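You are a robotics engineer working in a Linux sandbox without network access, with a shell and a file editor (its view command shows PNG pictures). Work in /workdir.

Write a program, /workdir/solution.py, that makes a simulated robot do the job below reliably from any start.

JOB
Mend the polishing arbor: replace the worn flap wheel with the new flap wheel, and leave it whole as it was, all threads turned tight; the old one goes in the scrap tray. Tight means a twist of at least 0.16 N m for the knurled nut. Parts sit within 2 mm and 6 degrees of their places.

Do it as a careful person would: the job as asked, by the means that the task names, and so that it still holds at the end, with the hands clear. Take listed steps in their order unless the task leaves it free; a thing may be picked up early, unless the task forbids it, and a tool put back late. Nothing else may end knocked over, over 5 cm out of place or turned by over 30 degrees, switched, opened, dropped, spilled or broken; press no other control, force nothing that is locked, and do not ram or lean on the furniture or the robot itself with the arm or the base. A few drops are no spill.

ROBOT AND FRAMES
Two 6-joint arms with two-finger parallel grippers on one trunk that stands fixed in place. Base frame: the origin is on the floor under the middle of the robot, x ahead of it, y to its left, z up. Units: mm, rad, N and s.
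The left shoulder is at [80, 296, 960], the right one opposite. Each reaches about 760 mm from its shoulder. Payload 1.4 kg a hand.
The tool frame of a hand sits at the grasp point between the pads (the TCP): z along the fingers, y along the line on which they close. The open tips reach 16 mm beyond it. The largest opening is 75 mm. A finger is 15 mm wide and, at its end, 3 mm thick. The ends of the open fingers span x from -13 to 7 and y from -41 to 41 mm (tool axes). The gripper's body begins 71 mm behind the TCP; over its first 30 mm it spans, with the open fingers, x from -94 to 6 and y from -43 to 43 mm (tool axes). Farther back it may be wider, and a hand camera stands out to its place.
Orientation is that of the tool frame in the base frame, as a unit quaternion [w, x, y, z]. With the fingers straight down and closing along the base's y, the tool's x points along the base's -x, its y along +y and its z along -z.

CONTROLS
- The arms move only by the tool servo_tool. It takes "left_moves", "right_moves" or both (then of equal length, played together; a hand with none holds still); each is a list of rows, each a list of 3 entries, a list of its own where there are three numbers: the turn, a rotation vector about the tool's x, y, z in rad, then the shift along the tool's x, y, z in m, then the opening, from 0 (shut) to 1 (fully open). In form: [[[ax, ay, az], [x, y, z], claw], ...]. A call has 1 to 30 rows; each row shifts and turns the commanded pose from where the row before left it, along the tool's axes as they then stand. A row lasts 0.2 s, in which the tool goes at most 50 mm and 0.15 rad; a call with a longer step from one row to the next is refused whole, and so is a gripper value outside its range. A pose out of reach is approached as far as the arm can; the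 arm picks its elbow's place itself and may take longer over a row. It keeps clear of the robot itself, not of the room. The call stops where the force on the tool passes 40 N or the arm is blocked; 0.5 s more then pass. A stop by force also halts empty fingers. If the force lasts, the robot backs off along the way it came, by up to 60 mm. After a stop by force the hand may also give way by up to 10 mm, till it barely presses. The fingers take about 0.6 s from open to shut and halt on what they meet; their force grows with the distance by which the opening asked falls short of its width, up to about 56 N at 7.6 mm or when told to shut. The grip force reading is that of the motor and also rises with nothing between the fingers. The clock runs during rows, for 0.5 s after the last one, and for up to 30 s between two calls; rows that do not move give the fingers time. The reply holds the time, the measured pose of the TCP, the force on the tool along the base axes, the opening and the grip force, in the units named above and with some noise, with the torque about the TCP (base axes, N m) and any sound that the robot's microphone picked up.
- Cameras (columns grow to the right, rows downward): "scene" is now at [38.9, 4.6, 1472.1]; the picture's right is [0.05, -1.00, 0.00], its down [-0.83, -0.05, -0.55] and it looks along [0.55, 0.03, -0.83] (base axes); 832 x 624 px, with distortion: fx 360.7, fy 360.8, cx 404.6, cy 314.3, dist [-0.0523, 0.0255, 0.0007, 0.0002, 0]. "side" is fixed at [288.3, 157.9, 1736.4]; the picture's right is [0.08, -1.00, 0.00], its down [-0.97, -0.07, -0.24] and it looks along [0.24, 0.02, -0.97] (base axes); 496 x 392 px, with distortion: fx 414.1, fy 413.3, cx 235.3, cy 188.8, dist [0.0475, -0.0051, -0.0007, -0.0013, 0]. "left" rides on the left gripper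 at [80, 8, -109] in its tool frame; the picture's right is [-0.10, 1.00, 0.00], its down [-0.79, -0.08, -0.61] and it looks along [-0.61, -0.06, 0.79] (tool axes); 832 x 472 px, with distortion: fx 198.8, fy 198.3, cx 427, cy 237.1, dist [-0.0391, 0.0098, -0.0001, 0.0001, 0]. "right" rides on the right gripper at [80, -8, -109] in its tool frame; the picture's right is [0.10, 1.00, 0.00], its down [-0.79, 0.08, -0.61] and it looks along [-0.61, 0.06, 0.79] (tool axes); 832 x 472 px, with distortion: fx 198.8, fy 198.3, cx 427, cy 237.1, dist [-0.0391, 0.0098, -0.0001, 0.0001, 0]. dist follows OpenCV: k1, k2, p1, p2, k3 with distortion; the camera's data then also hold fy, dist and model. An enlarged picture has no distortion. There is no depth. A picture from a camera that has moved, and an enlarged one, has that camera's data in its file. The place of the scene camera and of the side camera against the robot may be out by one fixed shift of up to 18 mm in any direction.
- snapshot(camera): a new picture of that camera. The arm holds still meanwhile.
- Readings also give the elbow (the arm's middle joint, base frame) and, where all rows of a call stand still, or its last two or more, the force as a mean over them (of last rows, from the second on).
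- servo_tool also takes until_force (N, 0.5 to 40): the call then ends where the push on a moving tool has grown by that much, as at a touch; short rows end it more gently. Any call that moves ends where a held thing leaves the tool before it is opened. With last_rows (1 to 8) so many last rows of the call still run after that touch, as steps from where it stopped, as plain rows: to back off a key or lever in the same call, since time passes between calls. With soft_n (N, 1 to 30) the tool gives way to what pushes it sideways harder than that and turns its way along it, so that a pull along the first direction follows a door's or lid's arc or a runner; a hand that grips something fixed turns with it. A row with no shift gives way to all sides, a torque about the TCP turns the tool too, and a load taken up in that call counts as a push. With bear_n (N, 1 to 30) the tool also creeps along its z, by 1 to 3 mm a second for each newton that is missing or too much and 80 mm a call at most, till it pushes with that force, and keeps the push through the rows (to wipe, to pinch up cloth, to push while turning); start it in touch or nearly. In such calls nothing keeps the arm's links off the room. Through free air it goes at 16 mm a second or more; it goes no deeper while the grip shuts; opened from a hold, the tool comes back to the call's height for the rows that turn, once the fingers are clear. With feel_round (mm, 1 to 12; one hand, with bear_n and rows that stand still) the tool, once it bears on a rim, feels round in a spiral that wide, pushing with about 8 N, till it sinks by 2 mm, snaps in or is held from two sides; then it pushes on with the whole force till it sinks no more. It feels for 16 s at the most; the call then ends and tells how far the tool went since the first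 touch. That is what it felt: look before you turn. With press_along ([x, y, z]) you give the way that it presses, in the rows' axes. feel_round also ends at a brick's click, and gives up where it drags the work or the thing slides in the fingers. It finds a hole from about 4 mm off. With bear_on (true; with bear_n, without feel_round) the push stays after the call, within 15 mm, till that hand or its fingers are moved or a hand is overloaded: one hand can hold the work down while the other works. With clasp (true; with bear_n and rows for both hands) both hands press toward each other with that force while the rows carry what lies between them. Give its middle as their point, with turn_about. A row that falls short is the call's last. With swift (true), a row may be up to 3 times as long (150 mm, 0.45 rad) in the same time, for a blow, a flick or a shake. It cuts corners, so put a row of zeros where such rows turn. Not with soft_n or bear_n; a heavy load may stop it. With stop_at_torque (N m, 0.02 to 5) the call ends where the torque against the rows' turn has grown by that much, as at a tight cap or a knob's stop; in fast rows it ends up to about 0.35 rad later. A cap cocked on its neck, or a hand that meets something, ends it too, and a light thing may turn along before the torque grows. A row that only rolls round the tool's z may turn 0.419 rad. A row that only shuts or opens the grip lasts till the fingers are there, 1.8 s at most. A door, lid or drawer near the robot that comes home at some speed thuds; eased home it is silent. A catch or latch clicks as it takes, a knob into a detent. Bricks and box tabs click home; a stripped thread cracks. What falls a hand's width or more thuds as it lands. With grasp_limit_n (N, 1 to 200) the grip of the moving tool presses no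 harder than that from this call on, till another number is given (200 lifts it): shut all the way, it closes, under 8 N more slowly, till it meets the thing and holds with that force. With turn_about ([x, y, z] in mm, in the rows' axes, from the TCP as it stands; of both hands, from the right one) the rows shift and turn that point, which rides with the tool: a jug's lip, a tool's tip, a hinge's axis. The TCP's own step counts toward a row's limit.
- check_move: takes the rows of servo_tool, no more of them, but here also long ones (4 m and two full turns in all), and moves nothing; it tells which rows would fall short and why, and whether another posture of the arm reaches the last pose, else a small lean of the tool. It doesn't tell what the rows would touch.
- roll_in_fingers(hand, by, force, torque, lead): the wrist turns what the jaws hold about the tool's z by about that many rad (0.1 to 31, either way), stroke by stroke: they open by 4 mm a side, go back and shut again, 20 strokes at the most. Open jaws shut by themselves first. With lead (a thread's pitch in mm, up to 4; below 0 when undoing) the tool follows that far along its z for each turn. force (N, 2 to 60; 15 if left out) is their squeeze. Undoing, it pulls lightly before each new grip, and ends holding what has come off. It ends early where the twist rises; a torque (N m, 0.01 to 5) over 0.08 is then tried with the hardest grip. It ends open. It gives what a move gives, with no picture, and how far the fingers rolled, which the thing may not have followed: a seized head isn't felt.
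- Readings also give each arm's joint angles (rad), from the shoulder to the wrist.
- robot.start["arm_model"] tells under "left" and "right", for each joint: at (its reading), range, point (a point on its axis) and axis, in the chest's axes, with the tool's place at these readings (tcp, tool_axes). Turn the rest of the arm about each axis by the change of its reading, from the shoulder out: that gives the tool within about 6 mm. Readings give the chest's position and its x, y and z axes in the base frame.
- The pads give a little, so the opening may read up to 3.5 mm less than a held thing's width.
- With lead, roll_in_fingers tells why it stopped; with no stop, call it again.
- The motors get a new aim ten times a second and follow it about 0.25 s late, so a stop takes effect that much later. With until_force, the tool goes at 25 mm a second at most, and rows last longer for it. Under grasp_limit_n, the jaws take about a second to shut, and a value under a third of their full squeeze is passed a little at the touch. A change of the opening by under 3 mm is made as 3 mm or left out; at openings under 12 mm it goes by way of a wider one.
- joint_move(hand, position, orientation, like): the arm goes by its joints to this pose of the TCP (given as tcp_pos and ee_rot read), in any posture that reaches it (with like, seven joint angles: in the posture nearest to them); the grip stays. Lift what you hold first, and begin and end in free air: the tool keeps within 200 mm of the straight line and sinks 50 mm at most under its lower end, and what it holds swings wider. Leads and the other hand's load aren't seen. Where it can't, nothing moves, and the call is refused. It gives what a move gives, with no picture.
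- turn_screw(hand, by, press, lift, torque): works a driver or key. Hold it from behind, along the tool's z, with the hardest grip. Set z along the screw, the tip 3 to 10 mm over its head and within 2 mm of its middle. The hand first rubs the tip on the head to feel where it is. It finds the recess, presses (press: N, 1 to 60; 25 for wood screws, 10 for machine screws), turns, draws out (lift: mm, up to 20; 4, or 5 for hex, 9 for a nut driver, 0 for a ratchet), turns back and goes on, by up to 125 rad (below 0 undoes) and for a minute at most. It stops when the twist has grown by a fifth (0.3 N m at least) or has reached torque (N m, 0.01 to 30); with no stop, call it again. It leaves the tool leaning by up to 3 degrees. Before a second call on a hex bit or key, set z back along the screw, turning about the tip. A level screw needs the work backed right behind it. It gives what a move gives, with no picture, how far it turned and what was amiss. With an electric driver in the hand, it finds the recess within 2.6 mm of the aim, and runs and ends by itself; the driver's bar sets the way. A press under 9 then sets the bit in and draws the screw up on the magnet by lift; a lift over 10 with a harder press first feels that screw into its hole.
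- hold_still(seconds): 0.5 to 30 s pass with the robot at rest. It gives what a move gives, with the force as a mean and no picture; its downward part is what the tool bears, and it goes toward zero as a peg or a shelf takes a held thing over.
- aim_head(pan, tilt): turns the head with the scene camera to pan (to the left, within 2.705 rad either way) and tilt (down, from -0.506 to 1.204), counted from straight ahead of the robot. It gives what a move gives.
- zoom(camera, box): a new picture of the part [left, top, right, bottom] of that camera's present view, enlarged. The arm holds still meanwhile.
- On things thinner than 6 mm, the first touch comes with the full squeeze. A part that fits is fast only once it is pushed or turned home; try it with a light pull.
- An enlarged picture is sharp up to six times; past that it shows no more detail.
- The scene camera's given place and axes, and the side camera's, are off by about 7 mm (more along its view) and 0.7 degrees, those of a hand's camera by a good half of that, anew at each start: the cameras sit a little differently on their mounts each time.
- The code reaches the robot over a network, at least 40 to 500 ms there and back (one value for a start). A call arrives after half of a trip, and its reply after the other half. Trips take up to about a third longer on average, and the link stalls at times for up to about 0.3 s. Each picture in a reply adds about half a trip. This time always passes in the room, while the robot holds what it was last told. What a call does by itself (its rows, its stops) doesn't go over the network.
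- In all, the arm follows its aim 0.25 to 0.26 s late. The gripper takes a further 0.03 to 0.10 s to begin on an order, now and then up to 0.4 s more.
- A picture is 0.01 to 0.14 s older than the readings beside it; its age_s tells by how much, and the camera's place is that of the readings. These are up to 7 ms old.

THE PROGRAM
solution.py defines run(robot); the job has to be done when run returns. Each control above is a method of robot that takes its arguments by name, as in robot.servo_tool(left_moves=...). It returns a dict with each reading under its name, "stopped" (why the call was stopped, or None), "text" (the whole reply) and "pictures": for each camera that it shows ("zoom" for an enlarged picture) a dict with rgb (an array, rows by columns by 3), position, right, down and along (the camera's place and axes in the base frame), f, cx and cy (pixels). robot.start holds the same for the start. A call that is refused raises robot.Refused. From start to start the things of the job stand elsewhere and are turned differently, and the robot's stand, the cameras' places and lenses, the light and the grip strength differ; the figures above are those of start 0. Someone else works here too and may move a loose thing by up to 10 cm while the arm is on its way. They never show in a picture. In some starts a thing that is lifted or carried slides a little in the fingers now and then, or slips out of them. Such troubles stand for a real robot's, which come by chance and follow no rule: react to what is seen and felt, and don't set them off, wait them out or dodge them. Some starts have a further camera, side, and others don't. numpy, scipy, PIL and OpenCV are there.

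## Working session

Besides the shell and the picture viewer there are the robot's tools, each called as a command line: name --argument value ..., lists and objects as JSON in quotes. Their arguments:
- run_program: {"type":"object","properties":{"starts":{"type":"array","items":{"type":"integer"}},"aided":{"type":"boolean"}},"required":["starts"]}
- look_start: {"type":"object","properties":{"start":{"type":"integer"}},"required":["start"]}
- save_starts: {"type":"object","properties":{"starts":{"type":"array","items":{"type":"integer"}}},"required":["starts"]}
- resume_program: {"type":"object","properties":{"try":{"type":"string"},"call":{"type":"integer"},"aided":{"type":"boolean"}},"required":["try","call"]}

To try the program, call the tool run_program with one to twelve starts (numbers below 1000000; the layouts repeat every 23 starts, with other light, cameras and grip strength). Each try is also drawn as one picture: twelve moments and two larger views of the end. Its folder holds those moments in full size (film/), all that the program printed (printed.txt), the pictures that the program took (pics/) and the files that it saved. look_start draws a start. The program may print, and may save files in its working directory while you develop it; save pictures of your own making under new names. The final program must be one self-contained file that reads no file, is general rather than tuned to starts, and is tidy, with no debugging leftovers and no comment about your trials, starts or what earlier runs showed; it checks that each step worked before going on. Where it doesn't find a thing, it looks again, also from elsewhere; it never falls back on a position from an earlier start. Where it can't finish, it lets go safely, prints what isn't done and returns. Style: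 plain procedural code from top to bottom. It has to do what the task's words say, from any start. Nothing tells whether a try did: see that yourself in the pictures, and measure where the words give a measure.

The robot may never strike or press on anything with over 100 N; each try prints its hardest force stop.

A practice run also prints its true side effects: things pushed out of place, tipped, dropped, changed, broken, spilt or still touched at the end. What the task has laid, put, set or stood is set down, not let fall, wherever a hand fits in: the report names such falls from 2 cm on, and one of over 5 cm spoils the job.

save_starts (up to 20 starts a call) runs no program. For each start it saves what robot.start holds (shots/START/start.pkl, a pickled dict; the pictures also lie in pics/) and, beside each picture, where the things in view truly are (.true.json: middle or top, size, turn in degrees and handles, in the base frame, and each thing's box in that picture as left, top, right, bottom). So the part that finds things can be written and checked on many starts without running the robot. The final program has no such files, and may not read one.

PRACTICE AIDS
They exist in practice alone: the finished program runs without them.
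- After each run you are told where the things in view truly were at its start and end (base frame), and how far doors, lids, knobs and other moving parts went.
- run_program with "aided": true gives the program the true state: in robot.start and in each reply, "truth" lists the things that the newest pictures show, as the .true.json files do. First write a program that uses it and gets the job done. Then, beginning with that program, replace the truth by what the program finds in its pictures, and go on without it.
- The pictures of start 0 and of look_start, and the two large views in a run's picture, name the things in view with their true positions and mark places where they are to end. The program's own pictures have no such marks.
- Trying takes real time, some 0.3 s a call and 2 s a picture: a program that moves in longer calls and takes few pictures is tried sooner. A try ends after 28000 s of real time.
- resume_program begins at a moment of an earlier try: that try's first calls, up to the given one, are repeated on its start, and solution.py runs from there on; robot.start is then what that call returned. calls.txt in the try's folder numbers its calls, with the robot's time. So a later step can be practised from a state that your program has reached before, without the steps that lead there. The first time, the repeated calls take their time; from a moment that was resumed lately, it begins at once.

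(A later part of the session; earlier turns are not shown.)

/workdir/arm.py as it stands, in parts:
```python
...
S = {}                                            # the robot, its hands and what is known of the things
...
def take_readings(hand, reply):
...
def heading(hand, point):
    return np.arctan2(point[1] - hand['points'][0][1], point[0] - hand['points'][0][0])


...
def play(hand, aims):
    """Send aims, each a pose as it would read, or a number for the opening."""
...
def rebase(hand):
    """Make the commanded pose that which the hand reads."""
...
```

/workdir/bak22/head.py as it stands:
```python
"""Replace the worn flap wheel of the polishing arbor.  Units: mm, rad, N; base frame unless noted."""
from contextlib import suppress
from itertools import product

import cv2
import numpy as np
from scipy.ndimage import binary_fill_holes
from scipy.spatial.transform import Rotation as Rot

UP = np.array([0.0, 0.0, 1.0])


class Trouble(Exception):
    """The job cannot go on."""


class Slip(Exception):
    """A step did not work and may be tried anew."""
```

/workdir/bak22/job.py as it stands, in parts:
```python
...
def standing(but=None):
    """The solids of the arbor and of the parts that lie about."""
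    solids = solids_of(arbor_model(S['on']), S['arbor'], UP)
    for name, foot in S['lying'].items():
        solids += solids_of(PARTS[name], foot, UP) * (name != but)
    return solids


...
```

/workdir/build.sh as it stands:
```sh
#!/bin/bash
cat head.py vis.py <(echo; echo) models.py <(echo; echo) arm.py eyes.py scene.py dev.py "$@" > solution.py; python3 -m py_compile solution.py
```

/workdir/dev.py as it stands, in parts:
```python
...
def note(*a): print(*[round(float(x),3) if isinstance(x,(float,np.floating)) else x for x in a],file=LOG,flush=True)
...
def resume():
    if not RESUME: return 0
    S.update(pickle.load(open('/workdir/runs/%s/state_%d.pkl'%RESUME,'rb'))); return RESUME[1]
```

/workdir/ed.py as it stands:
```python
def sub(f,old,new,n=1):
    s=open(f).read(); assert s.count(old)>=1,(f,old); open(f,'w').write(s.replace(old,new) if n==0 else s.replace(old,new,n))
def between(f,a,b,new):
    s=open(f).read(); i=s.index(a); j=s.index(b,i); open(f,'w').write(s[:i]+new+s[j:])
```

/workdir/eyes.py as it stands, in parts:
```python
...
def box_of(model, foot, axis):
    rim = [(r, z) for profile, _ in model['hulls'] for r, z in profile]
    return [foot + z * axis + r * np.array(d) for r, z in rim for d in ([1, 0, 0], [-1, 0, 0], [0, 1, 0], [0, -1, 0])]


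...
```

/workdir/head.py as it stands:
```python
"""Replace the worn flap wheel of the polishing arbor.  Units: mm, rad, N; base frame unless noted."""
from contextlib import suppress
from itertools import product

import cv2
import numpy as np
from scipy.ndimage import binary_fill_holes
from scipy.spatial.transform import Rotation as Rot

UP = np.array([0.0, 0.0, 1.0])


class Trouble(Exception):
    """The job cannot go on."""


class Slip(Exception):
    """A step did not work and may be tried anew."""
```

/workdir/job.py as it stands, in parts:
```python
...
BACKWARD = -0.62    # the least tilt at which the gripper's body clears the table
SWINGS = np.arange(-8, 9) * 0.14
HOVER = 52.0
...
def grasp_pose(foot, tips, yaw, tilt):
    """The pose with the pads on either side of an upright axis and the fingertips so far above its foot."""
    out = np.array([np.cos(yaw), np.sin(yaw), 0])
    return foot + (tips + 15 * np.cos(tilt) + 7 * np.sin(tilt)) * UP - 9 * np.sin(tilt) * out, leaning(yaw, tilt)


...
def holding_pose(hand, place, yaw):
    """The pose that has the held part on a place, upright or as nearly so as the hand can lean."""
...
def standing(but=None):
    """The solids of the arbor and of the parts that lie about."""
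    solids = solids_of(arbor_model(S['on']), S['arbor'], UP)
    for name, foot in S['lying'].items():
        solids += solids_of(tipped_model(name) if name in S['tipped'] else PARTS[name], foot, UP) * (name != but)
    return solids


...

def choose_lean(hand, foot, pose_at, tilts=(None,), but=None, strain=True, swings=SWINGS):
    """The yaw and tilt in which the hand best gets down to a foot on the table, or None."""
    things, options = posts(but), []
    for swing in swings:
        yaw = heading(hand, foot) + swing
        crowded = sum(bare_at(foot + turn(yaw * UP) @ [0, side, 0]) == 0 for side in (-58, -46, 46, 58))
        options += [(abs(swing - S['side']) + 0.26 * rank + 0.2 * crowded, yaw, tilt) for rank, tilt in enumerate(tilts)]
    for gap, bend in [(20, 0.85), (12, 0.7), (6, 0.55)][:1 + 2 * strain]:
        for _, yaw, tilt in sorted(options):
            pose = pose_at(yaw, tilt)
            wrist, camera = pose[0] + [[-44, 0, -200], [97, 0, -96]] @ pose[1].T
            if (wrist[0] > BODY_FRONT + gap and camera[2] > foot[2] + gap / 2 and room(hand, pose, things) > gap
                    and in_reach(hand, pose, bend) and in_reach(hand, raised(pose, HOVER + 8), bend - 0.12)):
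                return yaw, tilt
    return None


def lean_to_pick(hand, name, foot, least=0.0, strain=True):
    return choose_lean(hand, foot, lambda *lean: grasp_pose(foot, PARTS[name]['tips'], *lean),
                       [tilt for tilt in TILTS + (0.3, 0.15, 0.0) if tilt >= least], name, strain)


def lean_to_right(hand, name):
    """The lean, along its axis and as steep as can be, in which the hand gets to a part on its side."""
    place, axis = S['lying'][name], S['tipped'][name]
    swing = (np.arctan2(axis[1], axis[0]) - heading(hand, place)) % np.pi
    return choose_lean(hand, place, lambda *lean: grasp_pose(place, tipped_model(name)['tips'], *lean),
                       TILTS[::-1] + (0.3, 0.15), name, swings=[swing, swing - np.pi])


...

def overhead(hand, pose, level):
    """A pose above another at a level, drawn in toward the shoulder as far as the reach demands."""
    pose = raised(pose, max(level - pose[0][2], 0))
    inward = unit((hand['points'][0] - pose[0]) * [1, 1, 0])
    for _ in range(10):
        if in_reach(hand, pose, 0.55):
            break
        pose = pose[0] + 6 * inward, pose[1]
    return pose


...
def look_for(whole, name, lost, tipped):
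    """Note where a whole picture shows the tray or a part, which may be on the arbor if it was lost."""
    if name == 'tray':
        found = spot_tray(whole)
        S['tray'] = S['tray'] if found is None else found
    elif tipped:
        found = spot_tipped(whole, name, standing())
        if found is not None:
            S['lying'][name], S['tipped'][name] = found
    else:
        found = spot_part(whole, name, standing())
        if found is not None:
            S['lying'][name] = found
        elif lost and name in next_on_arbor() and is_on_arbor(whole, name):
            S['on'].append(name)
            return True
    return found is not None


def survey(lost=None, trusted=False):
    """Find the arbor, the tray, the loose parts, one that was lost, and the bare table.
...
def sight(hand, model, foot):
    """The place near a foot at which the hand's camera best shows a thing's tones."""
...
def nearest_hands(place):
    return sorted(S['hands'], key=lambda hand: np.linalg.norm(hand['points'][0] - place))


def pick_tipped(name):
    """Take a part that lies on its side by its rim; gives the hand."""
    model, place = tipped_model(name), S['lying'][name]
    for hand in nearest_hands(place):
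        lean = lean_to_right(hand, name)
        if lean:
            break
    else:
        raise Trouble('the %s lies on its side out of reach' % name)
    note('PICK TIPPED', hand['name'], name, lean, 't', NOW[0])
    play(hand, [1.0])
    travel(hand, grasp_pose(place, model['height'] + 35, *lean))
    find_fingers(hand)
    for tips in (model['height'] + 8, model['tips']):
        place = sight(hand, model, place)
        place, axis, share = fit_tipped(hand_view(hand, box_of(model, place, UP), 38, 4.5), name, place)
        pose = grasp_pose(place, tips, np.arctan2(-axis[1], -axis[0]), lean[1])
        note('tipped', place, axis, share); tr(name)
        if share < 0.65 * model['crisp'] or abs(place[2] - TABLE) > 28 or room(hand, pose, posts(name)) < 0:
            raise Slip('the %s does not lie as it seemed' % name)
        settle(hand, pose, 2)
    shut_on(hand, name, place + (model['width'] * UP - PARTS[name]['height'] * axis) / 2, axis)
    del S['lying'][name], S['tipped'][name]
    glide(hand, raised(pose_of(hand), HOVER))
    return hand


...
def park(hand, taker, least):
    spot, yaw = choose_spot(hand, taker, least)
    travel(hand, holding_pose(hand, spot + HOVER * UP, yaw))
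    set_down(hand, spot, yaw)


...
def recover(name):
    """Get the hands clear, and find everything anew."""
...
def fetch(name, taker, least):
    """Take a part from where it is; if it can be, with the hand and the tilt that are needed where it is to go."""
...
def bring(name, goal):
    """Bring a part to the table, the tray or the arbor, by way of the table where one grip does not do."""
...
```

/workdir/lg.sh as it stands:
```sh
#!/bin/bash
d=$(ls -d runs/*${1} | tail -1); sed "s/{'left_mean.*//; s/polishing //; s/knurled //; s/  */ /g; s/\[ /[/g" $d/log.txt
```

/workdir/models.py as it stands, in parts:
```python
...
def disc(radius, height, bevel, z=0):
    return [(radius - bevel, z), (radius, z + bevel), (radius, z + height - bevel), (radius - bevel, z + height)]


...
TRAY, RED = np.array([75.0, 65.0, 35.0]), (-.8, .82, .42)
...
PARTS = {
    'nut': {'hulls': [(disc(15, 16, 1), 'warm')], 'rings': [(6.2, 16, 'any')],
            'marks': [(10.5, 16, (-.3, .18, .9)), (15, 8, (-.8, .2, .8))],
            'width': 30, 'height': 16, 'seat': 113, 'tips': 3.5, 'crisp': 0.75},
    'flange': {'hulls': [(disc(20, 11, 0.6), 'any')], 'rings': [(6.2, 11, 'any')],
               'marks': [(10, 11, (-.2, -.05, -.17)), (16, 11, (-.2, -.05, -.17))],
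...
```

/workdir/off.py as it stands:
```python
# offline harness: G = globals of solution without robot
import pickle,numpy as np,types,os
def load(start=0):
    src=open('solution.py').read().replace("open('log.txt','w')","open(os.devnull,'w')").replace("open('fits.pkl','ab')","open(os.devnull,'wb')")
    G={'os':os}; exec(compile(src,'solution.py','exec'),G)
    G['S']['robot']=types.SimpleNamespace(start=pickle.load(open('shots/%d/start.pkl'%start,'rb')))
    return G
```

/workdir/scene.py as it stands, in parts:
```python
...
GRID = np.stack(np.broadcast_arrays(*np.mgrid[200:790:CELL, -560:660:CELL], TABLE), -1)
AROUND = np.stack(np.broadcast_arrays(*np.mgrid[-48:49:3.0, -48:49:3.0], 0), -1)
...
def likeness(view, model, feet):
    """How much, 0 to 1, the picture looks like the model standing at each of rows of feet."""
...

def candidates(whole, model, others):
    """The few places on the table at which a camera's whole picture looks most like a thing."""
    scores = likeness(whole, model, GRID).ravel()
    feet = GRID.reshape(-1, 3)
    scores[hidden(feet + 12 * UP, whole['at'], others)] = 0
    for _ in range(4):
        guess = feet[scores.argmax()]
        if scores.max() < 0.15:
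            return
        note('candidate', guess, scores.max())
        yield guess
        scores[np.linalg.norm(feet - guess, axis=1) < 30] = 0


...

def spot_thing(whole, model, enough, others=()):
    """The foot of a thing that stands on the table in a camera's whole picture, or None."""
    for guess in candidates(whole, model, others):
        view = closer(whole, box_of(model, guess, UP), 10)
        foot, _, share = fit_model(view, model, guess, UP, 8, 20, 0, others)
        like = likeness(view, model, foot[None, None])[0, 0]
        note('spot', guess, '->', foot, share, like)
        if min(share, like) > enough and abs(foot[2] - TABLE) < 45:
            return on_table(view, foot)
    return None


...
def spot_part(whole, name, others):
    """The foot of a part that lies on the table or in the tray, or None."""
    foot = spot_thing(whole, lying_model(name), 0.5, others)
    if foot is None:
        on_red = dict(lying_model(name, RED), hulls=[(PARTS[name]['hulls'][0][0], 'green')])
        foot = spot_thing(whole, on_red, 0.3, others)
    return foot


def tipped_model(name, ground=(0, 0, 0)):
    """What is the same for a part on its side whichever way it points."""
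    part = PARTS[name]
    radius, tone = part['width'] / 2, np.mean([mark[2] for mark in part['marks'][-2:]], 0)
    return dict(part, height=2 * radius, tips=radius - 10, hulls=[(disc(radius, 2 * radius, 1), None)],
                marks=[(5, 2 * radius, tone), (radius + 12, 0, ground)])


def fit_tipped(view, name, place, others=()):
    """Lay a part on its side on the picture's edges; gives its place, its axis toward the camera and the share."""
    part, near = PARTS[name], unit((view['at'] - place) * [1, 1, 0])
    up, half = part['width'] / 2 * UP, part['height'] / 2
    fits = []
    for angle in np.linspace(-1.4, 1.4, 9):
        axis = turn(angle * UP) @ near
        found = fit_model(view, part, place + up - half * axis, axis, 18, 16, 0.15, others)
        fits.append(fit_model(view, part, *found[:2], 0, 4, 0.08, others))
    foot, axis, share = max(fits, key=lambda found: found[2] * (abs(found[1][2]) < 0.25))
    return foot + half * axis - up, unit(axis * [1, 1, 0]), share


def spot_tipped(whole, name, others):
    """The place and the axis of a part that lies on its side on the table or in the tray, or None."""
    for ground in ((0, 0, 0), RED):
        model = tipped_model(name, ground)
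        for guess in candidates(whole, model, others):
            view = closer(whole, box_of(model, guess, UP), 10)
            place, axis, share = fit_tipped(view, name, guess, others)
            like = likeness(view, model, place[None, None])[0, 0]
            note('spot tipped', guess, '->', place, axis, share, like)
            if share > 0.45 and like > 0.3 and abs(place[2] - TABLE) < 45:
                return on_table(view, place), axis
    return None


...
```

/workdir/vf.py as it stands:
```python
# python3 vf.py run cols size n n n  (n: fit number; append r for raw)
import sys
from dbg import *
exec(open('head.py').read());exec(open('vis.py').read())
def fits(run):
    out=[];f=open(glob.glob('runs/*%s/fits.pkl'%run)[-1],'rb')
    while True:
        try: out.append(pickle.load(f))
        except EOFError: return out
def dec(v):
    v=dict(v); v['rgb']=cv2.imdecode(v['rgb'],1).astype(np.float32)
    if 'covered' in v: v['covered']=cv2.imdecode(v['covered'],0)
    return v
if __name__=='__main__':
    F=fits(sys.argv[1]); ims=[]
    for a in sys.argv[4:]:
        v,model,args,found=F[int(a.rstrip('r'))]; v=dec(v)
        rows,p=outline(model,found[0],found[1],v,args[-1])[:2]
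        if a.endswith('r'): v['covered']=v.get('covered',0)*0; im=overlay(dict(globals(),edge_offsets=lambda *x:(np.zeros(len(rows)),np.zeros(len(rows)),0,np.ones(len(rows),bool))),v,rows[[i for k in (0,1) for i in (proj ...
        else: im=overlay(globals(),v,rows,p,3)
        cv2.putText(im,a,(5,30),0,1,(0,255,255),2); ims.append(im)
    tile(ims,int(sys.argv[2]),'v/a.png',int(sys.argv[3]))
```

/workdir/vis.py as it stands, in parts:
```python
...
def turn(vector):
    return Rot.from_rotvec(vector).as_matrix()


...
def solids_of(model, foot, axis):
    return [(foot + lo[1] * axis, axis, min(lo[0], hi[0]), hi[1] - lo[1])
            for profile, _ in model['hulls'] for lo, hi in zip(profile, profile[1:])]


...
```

View /workdir/runs/024_start19/film.png

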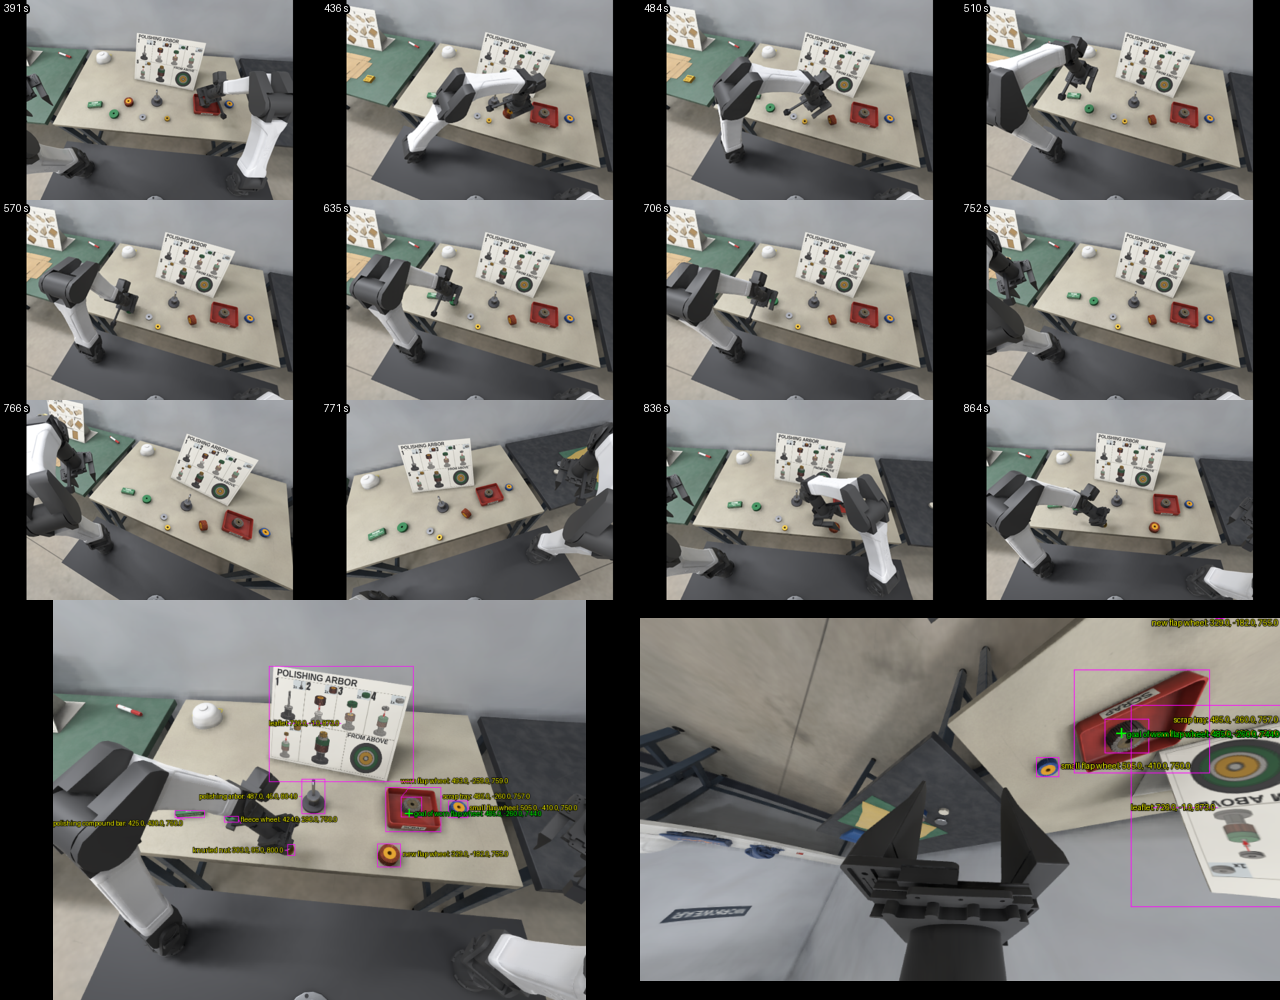

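```bash
cd /workdir && cat > t16.py <<'E'
import off,numpy as np,pickle
G=off.load(19); S=G['S']; UP=G['UP']; np.set_printoptions(precision=2,suppress=True)
S.update(pickle.load(open('runs/022_start19/state_7.pkl','rb'))); S['tipped']={}; S['lying'].pop('nut')
L=S['hands'][0]; L['skew']=np.eye(3)
ax=np.array([-.64,0,-.77]); ax/=np.linalg.norm(ax)
L['held']='nut',np.array([4.8,0,18.15])+16*ax,-ax
for name,sw in (('std',G['SWINGS']),('wide',np.arange(-12,13)*.14)):
  print(name)
  for x in range(560,250,-40):
    row=''
    for y in range(560,-80,-40):
        p=np.array([x,y,740.])
        r=G['choose_lean'](L,p,lambda yaw,_:G['holding_pose'](L,p,yaw),swings=sw)
        row+='%5.1f'%(r[0]-G['heading'](L,p)) if r else '    .' if G['bare_at'](p)>44 else '    #'
    print(x,row)
E
python3 t16.py
```

```text
std
560     .    .    .    .    .    .    .    .    .    .    .    .    #    #    #    #
520     .    .    .    .    .    .    #    #    .    .    .    #    #    #    #    #
480     .    .    #    #    #    #    #    #    #    #    .    #    #    #    #    #
440     .    #    #    #    #    #    #    #    #    #    .    #    #    #    #    #
400     .    #    # -1.1 -1.1  1.0 -1.0 -1.0 -1.0  1.1  1.1    #    #    #    #    #
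360     . -1.1 -1.0 -1.0 -0.8  0.7 -0.7  0.7  1.0  0.8 -1.0 -1.0 -1.1    #    #    #
320  -1.1 -1.0 -0.8 -0.7 -0.4 -0.1  0.0  0.0  0.1  0.4  0.7  0.8 -1.0    #    #    #
280  -1.0 -0.8 -0.6  0.0  0.0  0.0  0.0  0.0  0.0  0.0  0.0 -0.6  0.8  1.0  1.1    #
wide
560     .    .    .    . -1.7 -1.7 -1.7 -1.7 -1.7  1.7    .    .    #    #    #    #
520     . -1.7 -1.7 -1.7 -1.5 -1.5 -1.5 -1.5 -1.5  1.5  1.7  1.7    #    #    #    #
480  -1.7 -1.7 -1.5 -1.4 -1.4 -1.4  1.4 -1.4 -1.4  1.4  1.4  1.5    #    #    #    #
440  -1.5 -1.4  1.4 -1.3 -1.3 -1.3 -1.3  1.3 -1.3  1.3  1.3  1.7    #    # -1.5 -1.7
400  -1.4 -1.3 -1.3 -1.1 -1.1  1.0 -1.0 -1.0 -1.0  1.3  1.1  1.3 -1.4 -1.5 -1.5 -1.5
360  -1.3 -1.1 -1.0 -1.0 -0.8  0.7 -0.7  0.7  1.0  0.8 -1.0 -1.0 -1.1 -1.3    #    #
320  -1.1 -1.0 -0.8 -0.7 -0.4 -0.1  0.0  0.0  0.1  0.4  0.7  0.8  1.3  1.5  1.7  1.4
280  -1.0 -0.8 -0.6  0.0  0.0  0.0  0.0  0.0  0.0  0.0  0.0 -0.6  0.8  1.0  1.1  1.3
```

```bash
cd /workdir && python3 - <<'E'
from ed import *
between('job.py','def lean_to_right','def overhead','''def lean_to_right(hand, name, side):
    """The lean in which the hand gets to a part on its side, from the one or the other end of its axis."""
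    place, (x, y, _) = S['lying'][name], turn(-heading(hand, S['lying'][name]) * UP) @ S['tipped'][name] * side
    return choose_lean(hand, place, lambda *lean: grasp_pose(place, tipped_model(name)['tips'], *lean),
                       [np.arctan2(-y, -x)], (0.68, 0.56, 0.44, 0.8, 0.3, 0.15), name)


def lean_to_place(hand, foot, strain=True):
    return choose_lean(hand, foot, lambda yaw, _: holding_pose(hand, foot, yaw), SWINGS if strain else SWINGS[3:-3],
                       strain=strain)


''')
sub('job.py',"pose_at, tilts=(None,), but=None, strain=True, swings=SWINGS):","pose_at, swings, tilts=(None,), but=None, strain=True):")
sub('job.py',"SWINGS = np.arange(-8, 9) * 0.14","SWINGS = np.arange(-11, 12) * 0.14")
sub('job.py',"""PARTS[name]['tips'], *lean),
                       [tilt""","""PARTS[name]['tips'], *lean), SWINGS[3:-3],
                       [tilt""")
sub('job.py',"""    for hand in nearest_hands(place):
        lean = lean_to_right(hand, name)
""","""    for side, hand in product((1, -1), nearest_hands(place)):
        lean = lean_to_right(hand, name, side)
""")
E
cat > exp8.py <<'E'

RESUME=('022_start19',4)
def run(robot):
    S['robot']=robot; resume(); S['tipped']={}; left=S['hands'][0]
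    for h in S['hands']:
        take_readings(h,robot.start); h['aim']=h['read']; rebase(h)
    survey('new wheel')
    park(pick_tipped('new wheel'),left,0.44)
    survey()
    for name in ('nut','fleece wheel','new wheel','nut'):
      try:
        hand=fetch(name,left,0.7)
        name, foot, axis = hand['held']
        hand['held'] = name, foot + PARTS[name]['height'] * axis, -axis
        park(hand, hand, 0)
        note('TIPPED',S['tipped'])
        survey(name)
        if name in S['tipped']: park(pick_tipped(name),left,0.44)
        survey(name)
      except (Slip,Trouble) as e:
        note('SLIP',name,e); recover(name)
        if hand['held']: return
E
./build.sh job.py exp8.py
```

```text
(no output)
```

resume_program --try "023_start19" --call 478 --aided true

```text
start 19: the program crashed; ended at 804 s after 80 calls; force stops 0; side effects: arbor flange was dropped, not set down; picture: runs/025_start19/film.png
truly, at the start (base frame, mm): polishing arbor middle [488.0, 42.0, 804.0], turned -114.0 degrees; new flap wheel middle [460.0, 219.0, 755.0], turned -6.0 degrees; fleece wheel middle [488.0, 42.0, 832.0], turned -114.0 degrees; arbor flange middle [488.0, 42.0, 847.0], turned -114.0 degrees; knurled nut middle [488.0, 42.0, 861.0], turned -114.0 degrees; worn flap wheel middle [488.0, 42.0, 807.0], turned -114.0 degrees; scrap tray top [485.0, -260.0, 744.0], turned -90.0 degrees; scrap tray middle [485.0, -260.0, 757.0], turned -90.0 degrees; polishing compound bar middle [425.0, 430.0, 750.0], turned -79.0 degrees
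truly, at the end (base frame, mm): polishing arbor middle [487.0, 45.0, 804.0], turned -108.0 degrees; new flap wheel middle [392.0, -81.0, 768.0], turned 31.0 degrees; fleece wheel middle [424.0, 290.0, 750.0], turned -114.0 degrees; arbor flange middle [356.0, 140.0, 745.0], turned -167.0 degrees; knurled nut middle [303.0, 95.0, 748.0], turned 106.0 degrees; worn flap wheel middle [493.0, -259.0, 759.0], turned -140.0 degrees; scrap tray top [485.0, -260.0, 744.0], turned -90.0 degrees; scrap tray middle [485.0, -260.0, 757.0], turned -90.0 degrees; leaflet middle [726.0, -1.0, 873.0], turned -99.0 degrees; polishing compound bar middle [425.0, 430.0, 750.0], turned -79.0 degrees; small flap wheel middle [505.0, -410.0, 750.0], turned -103.0 degrees
Traceback (most recent call last):
  File "solution.py", line 1518, in run
    park(pick_tipped('new wheel'),left,0.44)
         ~~~~~~~~~~~^^^^^^^^^^^^^
  File "solution.py", line 1105, in pick_tipped
    raise Slip('the %s does not lie as it seemed' % name)
<run_path>.Slip: the new wheel does not lie as it seemed
```

```bash
cd /workdir && ./lg.sh 025_start19 | grep -v '^ \. \|fit#\|left \[\|^candidate\|^spot \[\|^tray\|^on arbor\|^sight\|^SURVEY' | cut -c1-160 | tail -n +11 | head -90
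```

```text
(no output)
```

```bash
cd /workdir && ./lg.sh 025_start19 | grep -A60 "^PICK TIPPED" | grep -v '^ \. \|left \[' | cut -c1-160 | head -40
```

```text
PICK TIPPED right new wheel (np.float64(-1.0243586833721494), 0.68) t 791.4
sight [-24. 15. 0.] 0.936
 fit#106 [355.68 -79.69 768. ] -> [363.63 -85.97 755.23] [49.42 28.74] 0.236
 fit#107 [363.63 -85.97 755.23] -> [363.57 -86.15 755.17] [49.56 28.44] 0.236
 fit#108 [359.51 -83.26 768. ] -> [363.86 -94.79 747.1 ] [30.12 48.7 ] 0.108
 fit#109 [363.86 -94.79 747.1 ] -> [364.29 -94.44 746.96] [29.15 49.24] 0.104
 fit#110 [364.32 -85.29 768. ] -> [370.56 -91.03 781.97] [5.41 57.02] 0.138
 fit#111 [370.56 -91.03 781.97] -> [372.64 -90.93 783.17] [3.05 57.21] 0.131
 fit#112 [369.53 -85.56 768. ] -> [370.45 -81.85 789.74] [-3.17 57.18] 0.131
 fit#113 [370.45 -81.85 789.74] -> [372.72 -78.74 789.87] [-7.89 56.57] 0.138
 fit#114 [374.52 -84.01 768. ] -> [392.44 -80.11 770.71] [-26.45 49.87] 0.154
 fit#115 [392.44 -80.11 770.71] -> [392.88 -80.9 770.99] [-26.2 49.64] 0.15
 fit#116 [378.68 -80.85 768. ] -> [395.07 -85.24 774.89] [-43.27 37.38] 0.104
 fit#117 [395.07 -85.24 774.89] -> [396.39 -85.6 776.11] [-44.37 35.95] 0.138
 fit#118 [381.51 -76.46 768. ] -> [407.89 -84.31 765.37] [-52.49 22.96] 0.123
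 fit#119 [407.89 -84.31 765.37] -> [410.26 -93.12 760.79] [-51.85 24.37] 0.192
 fit#120 [382.65 -71.36 768. ] -> [399.49 -69.04 772.37] [-57.01 -4.48] 0.173
 fit#121 [399.49 -69.04 772.37] -> [398.32 -67.8 771.44] [-56.77 -5.07] 0.162
 fit#122 [381.98 -66.18 768. ] -> [393.5 -52.67 784.73] [-52.82 -22.14] 0.238
 fit#123 [393.5 -52.67 784.73] -> [394.02 -53.79 784.2 ] [-52.92 -21.94] 0.246
tipped [380.16 -59.54 755.93] [-0.92 -0.38 -0. ] 0.246
 truth new wheel [392, -81, 768] y31 t90;
```

```bash
cd /workdir && cat > t17.py <<'E'
import off,numpy as np,time,sys
from vf import fits,dec
G=off.load(19); UP=G['UP']; np.set_printoptions(precision=2,suppress=True)
G['keep']=lambda *a:0
rng=np.random.default_rng(0)
def ft(view,name,place,across,deep,n):
    part, near = G['PARTS'][name], G['unit']((view['at'] - place) * [1, 1, 0])
    up, half = part['width'] / 2 * UP, part['height'] / 2
    fs=[]
    for angle in np.linspace(-1.4, 1.4, n):
        axis = G['turn'](angle * UP) @ near
        found = G['fit_model'](view, part, place + up - half * axis, axis, across, deep, 0.15)
        fs.append(G['fit_model'](view, part, *found[:2], 0, 4, 0.08))
    foot, axis, share = max(fs, key=lambda found: found[2] * (abs(found[1][2]) < 0.25))
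    return foot + half * axis - up, axis, share
A=fits('025_start19'); B=fits('024_start19')
views=[dec(A[106][0])]+[dec(f[0]) for k,f in enumerate(B) if 'covered' in f[0] and abs(f[2][1][2])<.01 and f[2][2]==18][::9]
print(len(views))
for v in views:
  for across,deep,n in ((18,16,9),(30,26,9),(30,26,13)):
    t=time.time(); r=[]
    for k in range(8):
        p=np.array([396,-86,741.])+rng.uniform(-1,1,3)*[20,20,10]
        r.append(ft(v,'new wheel',p,across,deep,n)[2])
    print(across,deep,n,np.array(r),'%.1fs'%((time.time()-t)/8))
E
python3 t17.py; python3 vf.py 025_start19 2 600 114 114r
```

```text
3
18 16 9 [0.7  0.69 0.7  0.7  0.7  0.69 0.7  0.7 ] 1.7s
30 26 9 [0.7  0.7  0.7  0.7  0.69 0.7  0.7  0.7 ] 2.9s
30 26 13 [0.7 0.7 0.7 0.7 0.7 0.7 0.7 0.7] 4.4s
18 16 9 [0.61 0.61 0.61 0.62 0.61 0.62 0.62 0.27] 1.7s
30 26 9 [0.61 0.61 0.61 0.61 0.61 0.61 0.61 0.61] 2.9s
30 26 13 [0.62 0.61 0.63 0.61 0.61 0.62 0.62 0.61] 4.0s
18 16 9 [0.66 0.65 0.67 0.65 0.65 0.64 0.64 0.64] 1.8s
30 26 9 [0.64 0.64 0.67 0.63 0.64 0.64 0.65 0.64] 3.3s
30 26 13 [0.64 0.64 0.66 0.64 0.66 0.64 0.64 0.64] 5.0s
```

View /workdir/v/a.png

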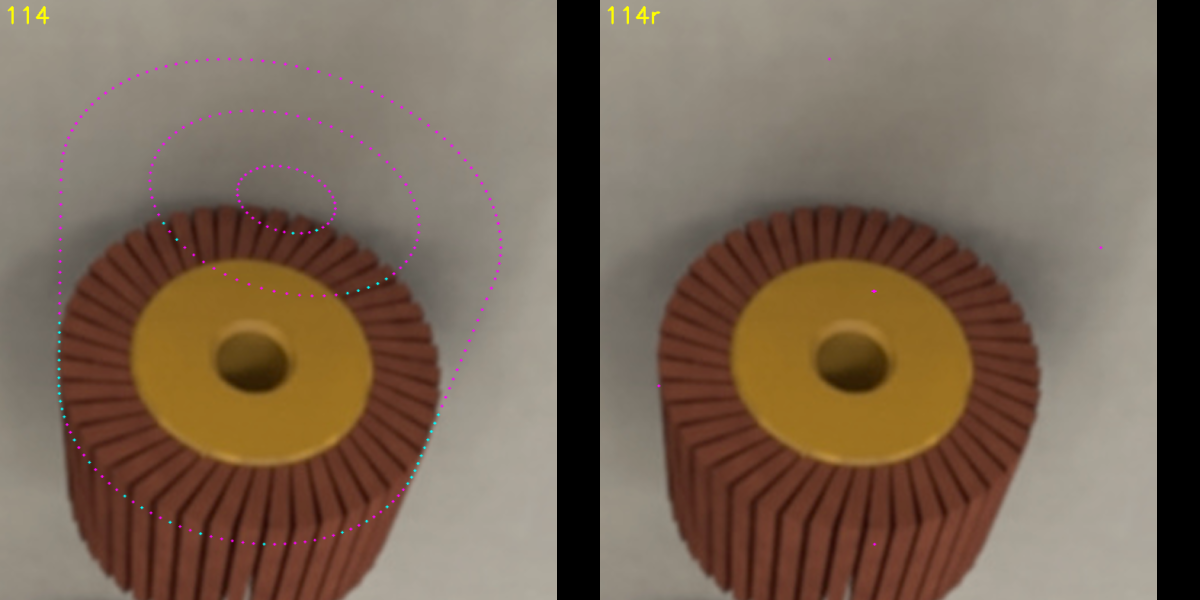

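```bash
cd /workdir && python3 - <<'E'
from ed import *
sub('job.py',"        place = sight(hand, model, place)\n","")
sub('scene.py',"axis, 18, 16, 0.15, others)","axis, 30, 26, 0.15, others)")
E
./build.sh job.py exp8.py
```

```text
(no output)
```

resume_program --try "023_start19" --call 478 --aided true

```text
start 19: the program ran to its end; ended at 1378 s after 698 calls; force stops 0; side effects: arbor flange was dropped, not set down; picture: runs/026_start19/film.png
truly, at the start (base frame, mm): polishing arbor middle [488.0, 42.0, 804.0], turned -114.0 degrees; new flap wheel middle [460.0, 219.0, 755.0], turned -6.0 degrees; fleece wheel middle [488.0, 42.0, 832.0], turned -114.0 degrees; arbor flange middle [488.0, 42.0, 847.0], turned -114.0 degrees; knurled nut middle [488.0, 42.0, 861.0], turned -114.0 degrees; worn flap wheel middle [488.0, 42.0, 807.0], turned -114.0 degrees; scrap tray top [485.0, -260.0, 744.0], turned -90.0 degrees; scrap tray middle [485.0, -260.0, 757.0], turned -90.0 degrees; polishing compound bar middle [425.0, 430.0, 750.0], turned -79.0 degrees
truly, at the end (base frame, mm): polishing arbor middle [487.0, 45.0, 804.0], turned -108.0 degrees; new flap wheel middle [353.0, 313.0, 755.0], turned 160.0 degrees; fleece wheel middle [454.0, -87.0, 750.0], turned 167.0 degrees; arbor flange middle [356.0, 140.0, 745.0], turned -167.0 degrees; knurled nut middle [374.0, -33.0, 755.0], turned 140.0 degrees; worn flap wheel middle [493.0, -259.0, 759.0], turned -140.0 degrees; scrap tray top [485.0, -260.0, 744.0], turned -90.0 degrees; polishing compound bar middle [425.0, 430.0, 750.0], turned -79.0 degrees; small flap wheel middle [505.0, -410.0, 750.0], turned -103.0 degrees; scrap tray middle [485.0, -260.0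, 757.0], turned -90.0 degrees
```

```bash
cd /workdir && ./lg.sh 026_start19 | grep -v '^ \. \|fit#\|left \[\|^candidate\|^spot \[\|^tray\|^on arbor\|^sight\|^SURVEY' | cut -c1-160 | tail -n +7 | head -90
```

```text
tipped [397.3 -88.47 741.86] [-0.51 0.86 0. ] 0.619
 truth new wheel [392, -81, 768] y31 t90;
held new wheel [-11.32 0.03 16.66] [0.78 -0.01 -0.63] 0.658
held new wheel [-11.47 0. 16.87] [0.78 -0. -0.63] 0.636
PUT new wheel [345.28 -186.62 755.03] t 829.3
 truth new wheel [341, -198, 755] y-110 t180;
PICK left nut (np.float64(-1.693550445647985), 0.7) t 836.0
 truth nut [303, 95, 748] y106 t0;
held nut [6.08 0.11 18.11] [-0.64 -0.01 -0.77] 0.964
 truth nut [305, 94, 801] y105 t0;
held nut [-4.48 -0.04 6.34] [0.64 0.01 0.77] 1.0
PUT nut [364.3 -39.98 760.44] t 886.2
 truth nut [374, -33, 755] y141 t90;
TIPPED {'nut': array([0.6 , 0.76, -0.25])}
PICK left fleece wheel (np.float64(-0.041131217152960586), 0.7) t 949.4
 truth fleece wheel [424, 290, 750] y-114 t180;
held fleece wheel [5.31 -0. 17.85] [-0.64 -0. -0.77] 0.97
 truth fleece wheel [425, 289, 802] y-114 t180;
held fleece wheel [-7.64 -0.06 3.21] [0.64 -0. 0.76] 1.0
PUT fleece wheel [342.91 29.72 772.16] t 994.6
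 truth fleece wheel [360, 33, 768] y163 t90;
TIPPED {'fleece wheel': array([0.28, 0.93, -0.25])}
spot tipped [328. 32. 740.] -> [359.91 29.46 738.33] [-0.29 -0.96 0. ] 0.929 0.78
PICK TIPPED right fleece wheel (np.float64(1.2765475089028402), 0.68) t 1042.6
tipped [362.27 28.27 735.5 ] [-0.32 -0.95 0. ] 0.895
 truth fleece wheel [360, 33, 768] y163 t90;
tipped [361.86 28.75 735.57] [-0.31 -0.95 0. ] 0.837
 truth fleece wheel [360, 33, 768] y163 t90;
held fleece wheel [-7.47 0.13 14.67] [0.77 -0.04 -0.64] 0.843
held fleece wheel [-7.3 0.13 14.67] [0.76 -0.03 -0.65] 0.877
PUT fleece wheel [452.62 -90.3 757.82] t 1086.3
 truth fleece wheel [454, -87, 750] y167 t180;
PICK left new wheel (np.float64(-1.618744408721692), 0.7) t 1119.7
 truth new wheel [341, -198, 755] y-110 t180;
held new wheel [9.63 -0.29 19.18] [-0.64 0.01 -0.77] 0.74
 truth new wheel [338, -196, 803] y-110 t179;
held new wheel [-9.89 -0.14 -3.17] [0.64 -0. 0.77] 0.874
PUT new wheel [431.01 230.44 771.69] t 1166.0
 truth new wheel [438, 233, 768] y-163 t90;
TIPPED {'new wheel': array([-0.29, 0.93, -0.24])}
spot tipped [400. 208. 740.] -> [425.5 236.17 750.55] [-0.94 -0.35 -0. ] 0.308 0.655
spot tipped [440. 220. 740.] -> [461.79 211.08 711.31] [-0.3 0.96 0. ] 0.357 0.132
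spot tipped [404. -184. 740.] -> [413.42 -197.5 783.31] [0.15 0.99 0. ] 0.188 0.54
spot tipped [404. -300. 740.] -> [423.6 -280.7 762.64] [-0.96 0.26 0. ] 0.185 0.35
spot tipped [508. -232. 740.] -> [510.15 -274.23 703.69] [-0.99 -0.16 0. ] 0.392 0.174
spot tipped [484. -292. 740.] -> [497.81 -292.29 773.3 ] [-1. -0.04 -0. ] 0.258 0.126
spot tipped [472. -212. 740.] -> [431.01 -218.63 770.01] [-0.57 -0.82 -0. ] 0.212 0.155
spot tipped [492. -188. 740.] -> [522.05 -216.89 739.32] [-0.05 1. 0. ] 0.208 0.102
spot tipped [364. -32. 740.] -> [375.24 -37.21 736.96] [-0.64 -0.77 0. ] 0.917 0.649
spot tipped [400. 216. 740.] -> [433.09 214.23 753.29] [-0.82 -0.57 -0. ] 0.181 0.588
spot tipped [432. 228. 740.] -> [445.48 235.05 727.64] [-0.3 0.95 0. ] 0.805 0.619
PICK TIPPED left new wheel (np.float64(-1.2661796521584239), 0.68) t 1218.2
tipped [437.81 234.99 743.21] [-0.3 0.95 0. ] 0.669
 truth new wheel [438, 233, 768] y-163 t90;
tipped [437.33 235.03 743.21] [-0.31 0.95 0. ] 0.635
 truth new wheel [438, 233, 768] y-163 t90;
held new wheel [-12.84 -0.05 15.94] [0.77 0.01 -0.64] 0.604
held new wheel [-12.83 -0.09 15.82] [0.78 0.01 -0.63] 0.65
PUT new wheel [356.73 304.19 744.85] t 1290.1
 truth new wheel [353, 313, 755] y160 t0;
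spot tipped [364. -32. 740.] -> [375.05 -37.18 737.34] [-0.64 -0.77 0. ] 0.907 0.651
PICK left nut (np.float64(-0.8208140128560766), 0.7) t 1326.8
SLIP nut a thing is not where it was
spot tipped [364. -32. 740.] -> [375.12 -37.14 737.19] [-0.64 -0.77 0. ] 0.907 0.653
```

```bash
cd /workdir && ./lg.sh 026_start19 | awk '/^TIPPED \{.nut/{f=1} f&&/^SURVEY/{print substr($0,1,400);exit} f&&/^spot \[/' | awk '$(NF-1)>0.42 || /SURVEY/' | cut -c1-330; echo; for d in runs/022_start*; do ./lg.sh ${d##*/} | grep "^spot " | awk '$(NF-1)>0.5 && $NF>0.5 {printf "%.2f ", $(NF-1)} END{print ""}'; done | tr ' ' '\n' | sort -n | uniq -c | awk '{printf "%s:%s ", $2,$1}'
```

```text
spot [488. 40. 740.] -> [487.15 41.81 738.35] 0.653 0.809
spot [352. 136. 740.] -> [362.36 139.46 722.65] 0.831 0.925
spot [424. 288. 740.] -> [421.54 285.25 739.37] 0.936 0.842
spot [344. -200. 740.] -> [342.06 -201.88 739.72] 0.735 0.674
spot [500. -264. 740.] -> [502.73 -267.09 732.8 ] 0.647 0.464
spot [384. -8. 740.] -> [396.03 -16.84 735.2 ] 0.536 0.432
spot [424. 48. 740.] -> [432.11 60.13 720.99] 0.473 0.473
spot [372. -156. 740.] -> [386.54 -133.09 716.74] 0.446 0.339
SURVEY [486.12 41.71 740. ] [490. -264. 740. 156.] {'flange': array([354.62, 136.21, 740. ]), 'fleece wheel': array([421.2, 285. , 740. ]), 'new wheel': array([341.94, -201.8 , 740. ]), 'worn wheel': array([498.1 , -264.49, 740. ]), 'nut': array([371.32, -154.29, 740. ])} {} [] offset [-8.96 -8.77 0. ] t 920.0

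:12 0.51:1 0.55:1 0.56:1 0.58:1 0.59:2 0.60:4 0.61:1 0.62:3 0.63:2 0.64:1 0.65:2 0.66:1 0.67:2 0.68:2 0.70:1 0.71:4 0.72:4 0.73:2 0.75:2 0.76:4 0.77:5 0.78:3 0.79:6 0.80:3 0.81:4 0.82:2 0.83:1 0.84:4 0.86:1 0.87:1 0.88:1 0.89:1 0.90:1 0.91:1 0.95:1 0.97:1 0.99:3 1.00:1 
```

```bash
cd /workdir && python3 - <<'E'
from ed import *
sub('scene.py','''def candidates(whole, model, others):
    """The few places on the table at which a camera's whole picture looks most like a thing."""
    scores = likeness(whole, model, GRID).ravel()
    feet = GRID.reshape(-1, 3)
''','''def candidates(whole, model, others, grid):
    """The few places of a grid at which a camera's whole picture looks most like a thing."""
    scores = likeness(whole, model, grid).ravel()
    feet = grid.reshape(-1, 3)
''')
sub('scene.py',"def spot_thing(whole, model, enough, others=()):","def spot_thing(whole, model, enough, others=(), grid=GRID):")
sub('scene.py',"for guess in candidates(whole, model, others):\n        view","for guess in candidates(whole, model, others, grid):\n        view")
sub('scene.py',"""    if foot is None:
        on_red""","""    if foot is None and S['tray'] is not None:
        on_red""")
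sub('scene.py',"spot_thing(whole, on_red, 0.3, others)","spot_thing(whole, on_red, 0.3, others, S['tray'][:3] + 1.5 * AROUND)")
sub('scene.py',"""    for ground in ((0, 0, 0), RED):
        model = tipped_model(name, ground)
        for guess in candidates(whole, model, others):""","""    for ground, grid in [((0, 0, 0), GRID), (RED, S['tray'][:3] + 1.5 * AROUND)]:
        model = tipped_model(name, ground)
        for guess in candidates(whole, model, others, grid):""")
sub('scene.py',"""hulls=[(disc(radius, 2 * radius, 1), None)],
                marks=[(5, 2 * radius, tone), (radius + 12, 0, ground)])""","""hulls=[(disc(radius, 1.4 * radius, 1), None)],
                marks=[(5, 1.4 * radius, tone), (radius + 14, 0, ground)])""")
sub('job.py',"solids_of(tipped_model(name) if name in S['tipped'] else PARTS[name], foot, UP)","solids_of(PARTS[name], foot, UP)")
sub('job.py',"box_of(model, place, UP), 38, 4.5), name, place)","box_of(model, place, UP), 48, 4.5), name, place)")
sub('job.py',"    elif tipped:\n","    elif tipped and S['tray'] is not None:\n")
E
grep -n " 592\.8 s\| 59[3-9]\.[0-9] s" runs/022_start19/calls.txt | head -3
cat > exp9.py <<'E'

RESUME=('022_start19',7)
def run(robot):
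    S['robot']=robot; resume(); S['tipped']={}; left=S['hands'][0]
    for h in S['hands']:
        take_readings(h,robot.start); h['aim']=h['read']; rebase(h)
    left['resting']=False; play(left,[1.0])
    survey('nut')
    bring('nut','arbor')
    survey()
E
./build.sh job.py exp9.py
```

```text
354:354 592.8 s servo_tool
355:355 594.0 s servo_tool
356:356 595.0 s servo_tool
```

resume_program --try "022_start19" --call 354 --aided true

```text
start 19: the program ran to its end; ended at 964 s after 193 calls; force stops 0; side effects: none; picture: runs/027_start19/film.png
truly, at the start (base frame, mm): polishing arbor middle [488.0, 42.0, 804.0], turned -114.0 degrees; new flap wheel middle [460.0, 219.0, 755.0], turned -6.0 degrees; fleece wheel middle [488.0, 42.0, 832.0], turned -114.0 degrees; arbor flange middle [488.0, 42.0, 847.0], turned -114.0 degrees; knurled nut middle [488.0, 42.0, 861.0], turned -114.0 degrees; worn flap wheel middle [488.0, 42.0, 807.0], turned -114.0 degrees; scrap tray top [485.0, -260.0, 744.0], turned -90.0 degrees; scrap tray middle [485.0, -260.0, 757.0], turned -90.0 degrees; polishing compound bar middle [425.0, 430.0, 750.0], turned -79.0 degrees
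truly, at the end (base frame, mm): polishing arbor middle [487.0, 45.0, 804.0], turned -110.0 degrees; new flap wheel middle [487.0, 45.0, 807.0], turned -45.0 degrees; fleece wheel middle [487.0, 45.0, 832.0], turned -110.0 degrees; arbor flange middle [487.0, 45.0, 847.0], turned -110.0 degrees; knurled nut middle [487.0, 45.0, 861.0], turned 153.0 degrees; worn flap wheel middle [493.0, -259.0, 759.0], turned -140.0 degrees; scrap tray top [485.0, -260.0, 744.0], turned -90.0 degrees; polishing compound bar middle [425.0, 430.0, 750.0], turned -79.0 degrees; small flap wheel middle [505.0, -410.0, 750.0], turned -103.0 degrees
```

```bash
cd /workdir && ./lg.sh 027_start19 | grep -v '^ \. \|fit#\|left \[\|^candidate\|^spot \[\|^tray\|^on arbor\|^sight\|^SURVEY\|^arbor\|^miss' | cut -c1-130 | awk '/^twist/{printf "%s ",$2;next} /^ truth nut.*arbor/{t=$0;next} /^nut rise/{printf "r%.1f/%.2f ",$3,$NF;next} {print}  END{print t}' | head -90
```

```text
PICK left nut (np.float64(-1.0372712022679706), 0.61) t 601.6
 truth nut [456, 99, 748] y140 t0;
held nut [4.99 0.01 18.86] [-0.57 -0. -0.82] 0.963
 truth nut [452, 100, 796] y140 t1;
PUT ON nut t 617.8
held nut [4.8 0.09 19.07] [-0.57 -0.01 -0.82] 0.756
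held nut [4.98 -0.09 18.9 ] [-0.58 0. -0.82] 0.963
held nut [5.04 -0.1 18.82] [-0.58 0. -0.82] 0.963
held nut [5.08 -0.09 18.76] [-0.58 0. -0.82] 0.927
down [3.68 -1.08 127.82] [0.06 -0. ]
held nut [5.19 -0.08 18.63] [-0.58 0. -0.82] 0.902
held nut [5.25 -0.1 18.55] [-0.58 0. -0.82] 0.927
down [0.72 -0.58 126.44] [0.81 -0.22]
held nut [5.23 -0.08 18.58] [-0.58 0. -0.82] 0.902
held nut [5.06 -0.09 18.8 ] [-0.58 0. -0.82] 0.951
down [4.59 -1.49 127.77] [0.18 -0.05]
held nut [5.19 -0.1 18.64] [-0.58 0.01 -0.82] 0.939
held nut [4.99 -0.12 18.89] [-0.58 0. -0.82] 0.927
held nut [5.28 -0.11 18.47] [-0.57 0.01 -0.82] 0.88
down [-0.69 0.01 122.93] [0.53 -0.03]
r9.8/0.84 SCREW t 687.4
r9.8/0.86 r10.2/0.85 r9.7/0.90 r9.9/0.90 r9.3/0.88 r8.7/0.89 r9.0/0.86 r8.4/0.91 r7.9/0.87 r7.4/0.91 r6.9/0.89 r6.5/0.79 r5.8/0.86 r5.2/0.89 r4.9/0.88 r4.3/0.91 r3.9/0.82 r3.3/0.84 r2.8/0.86 r2.2/0.91 -0.02 -0.01 0.02 0.0 0.02 0.0 -0.01 -0.05 -0.04 r1.7/0.85 -0.01 0.0 -0.01 0.03 0.03 0.0 0.03 0.06 0.17 r1.2/0.88 0.16 0.24 0.22 0.27 0.27 r1.2/0.84 TIGHT t 954.2
 truth nut [487, 45, 861] y153 t0; arbor [487, 45, 804] y-109 t0;
```

```bash
cd /workdir && sed -n 354,375p runs/022_start19/calls.txt | tr '\n' ';'
```

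```text
354 592.8 s servo_tool;355 594.0 s servo_tool;356 595.0 s servo_tool;357 598.4 s servo_tool;358 599.2 s joint_move;359 600.3 s aim_head;360 600.4 s snapshot;361 600.9 s zoom;362 601.1 s zoom;363 601.6 s zoom;364 602.2 s zoom;365 602.4 s zoom;366 602.7 s zoom;367 602.9 s zoom;368 603.6 s zoom;369 604.5 s servo_tool;370 609.8 s servo_tool;371 609.9 s zoom;372 610.0 s zoom;373 611.4 s servo_tool;374 611.5 s zoom;375 611.6 s zoom;
```

resume_program --try "022_start19" --call 358 --aided true

```text
start 19: the program ran to its end; ended at 975 s after 183 calls; force stops 0; side effects: none; picture: runs/028_start19/film.png
truly, at the start (base frame, mm): polishing arbor middle [488.0, 42.0, 804.0], turned -114.0 degrees; new flap wheel middle [460.0, 219.0, 755.0], turned -6.0 degrees; fleece wheel middle [488.0, 42.0, 832.0], turned -114.0 degrees; arbor flange middle [488.0, 42.0, 847.0], turned -114.0 degrees; knurled nut middle [488.0, 42.0, 861.0], turned -114.0 degrees; worn flap wheel middle [488.0, 42.0, 807.0], turned -114.0 degrees; scrap tray top [485.0, -260.0, 744.0], turned -90.0 degrees; scrap tray middle [485.0, -260.0, 757.0], turned -90.0 degrees; polishing compound bar middle [425.0, 430.0, 750.0], turned -79.0 degrees
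truly, at the end (base frame, mm): polishing arbor middle [487.0, 46.0, 804.0], turned -113.0 degrees; new flap wheel middle [487.0, 46.0, 807.0], turned -48.0 degrees; fleece wheel middle [487.0, 46.0, 832.0], turned -113.0 degrees; arbor flange middle [487.0, 46.0, 847.0], turned -113.0 degrees; knurled nut middle [487.0, 46.0, 861.0], turned -155.0 degrees; worn flap wheel middle [493.0, -259.0, 759.0], turned -140.0 degrees; scrap tray top [485.0, -260.0, 744.0], turned -90.0 degrees; polishing compound bar middle [425.0, 430.0, 750.0], turned -79.0 degrees; small flap wheel middle [505.0, -410.0, 750.0], turned -103.0 degrees; scrap tray middle [485.0, -260.0, 757.0], turned -90.0 degrees
```

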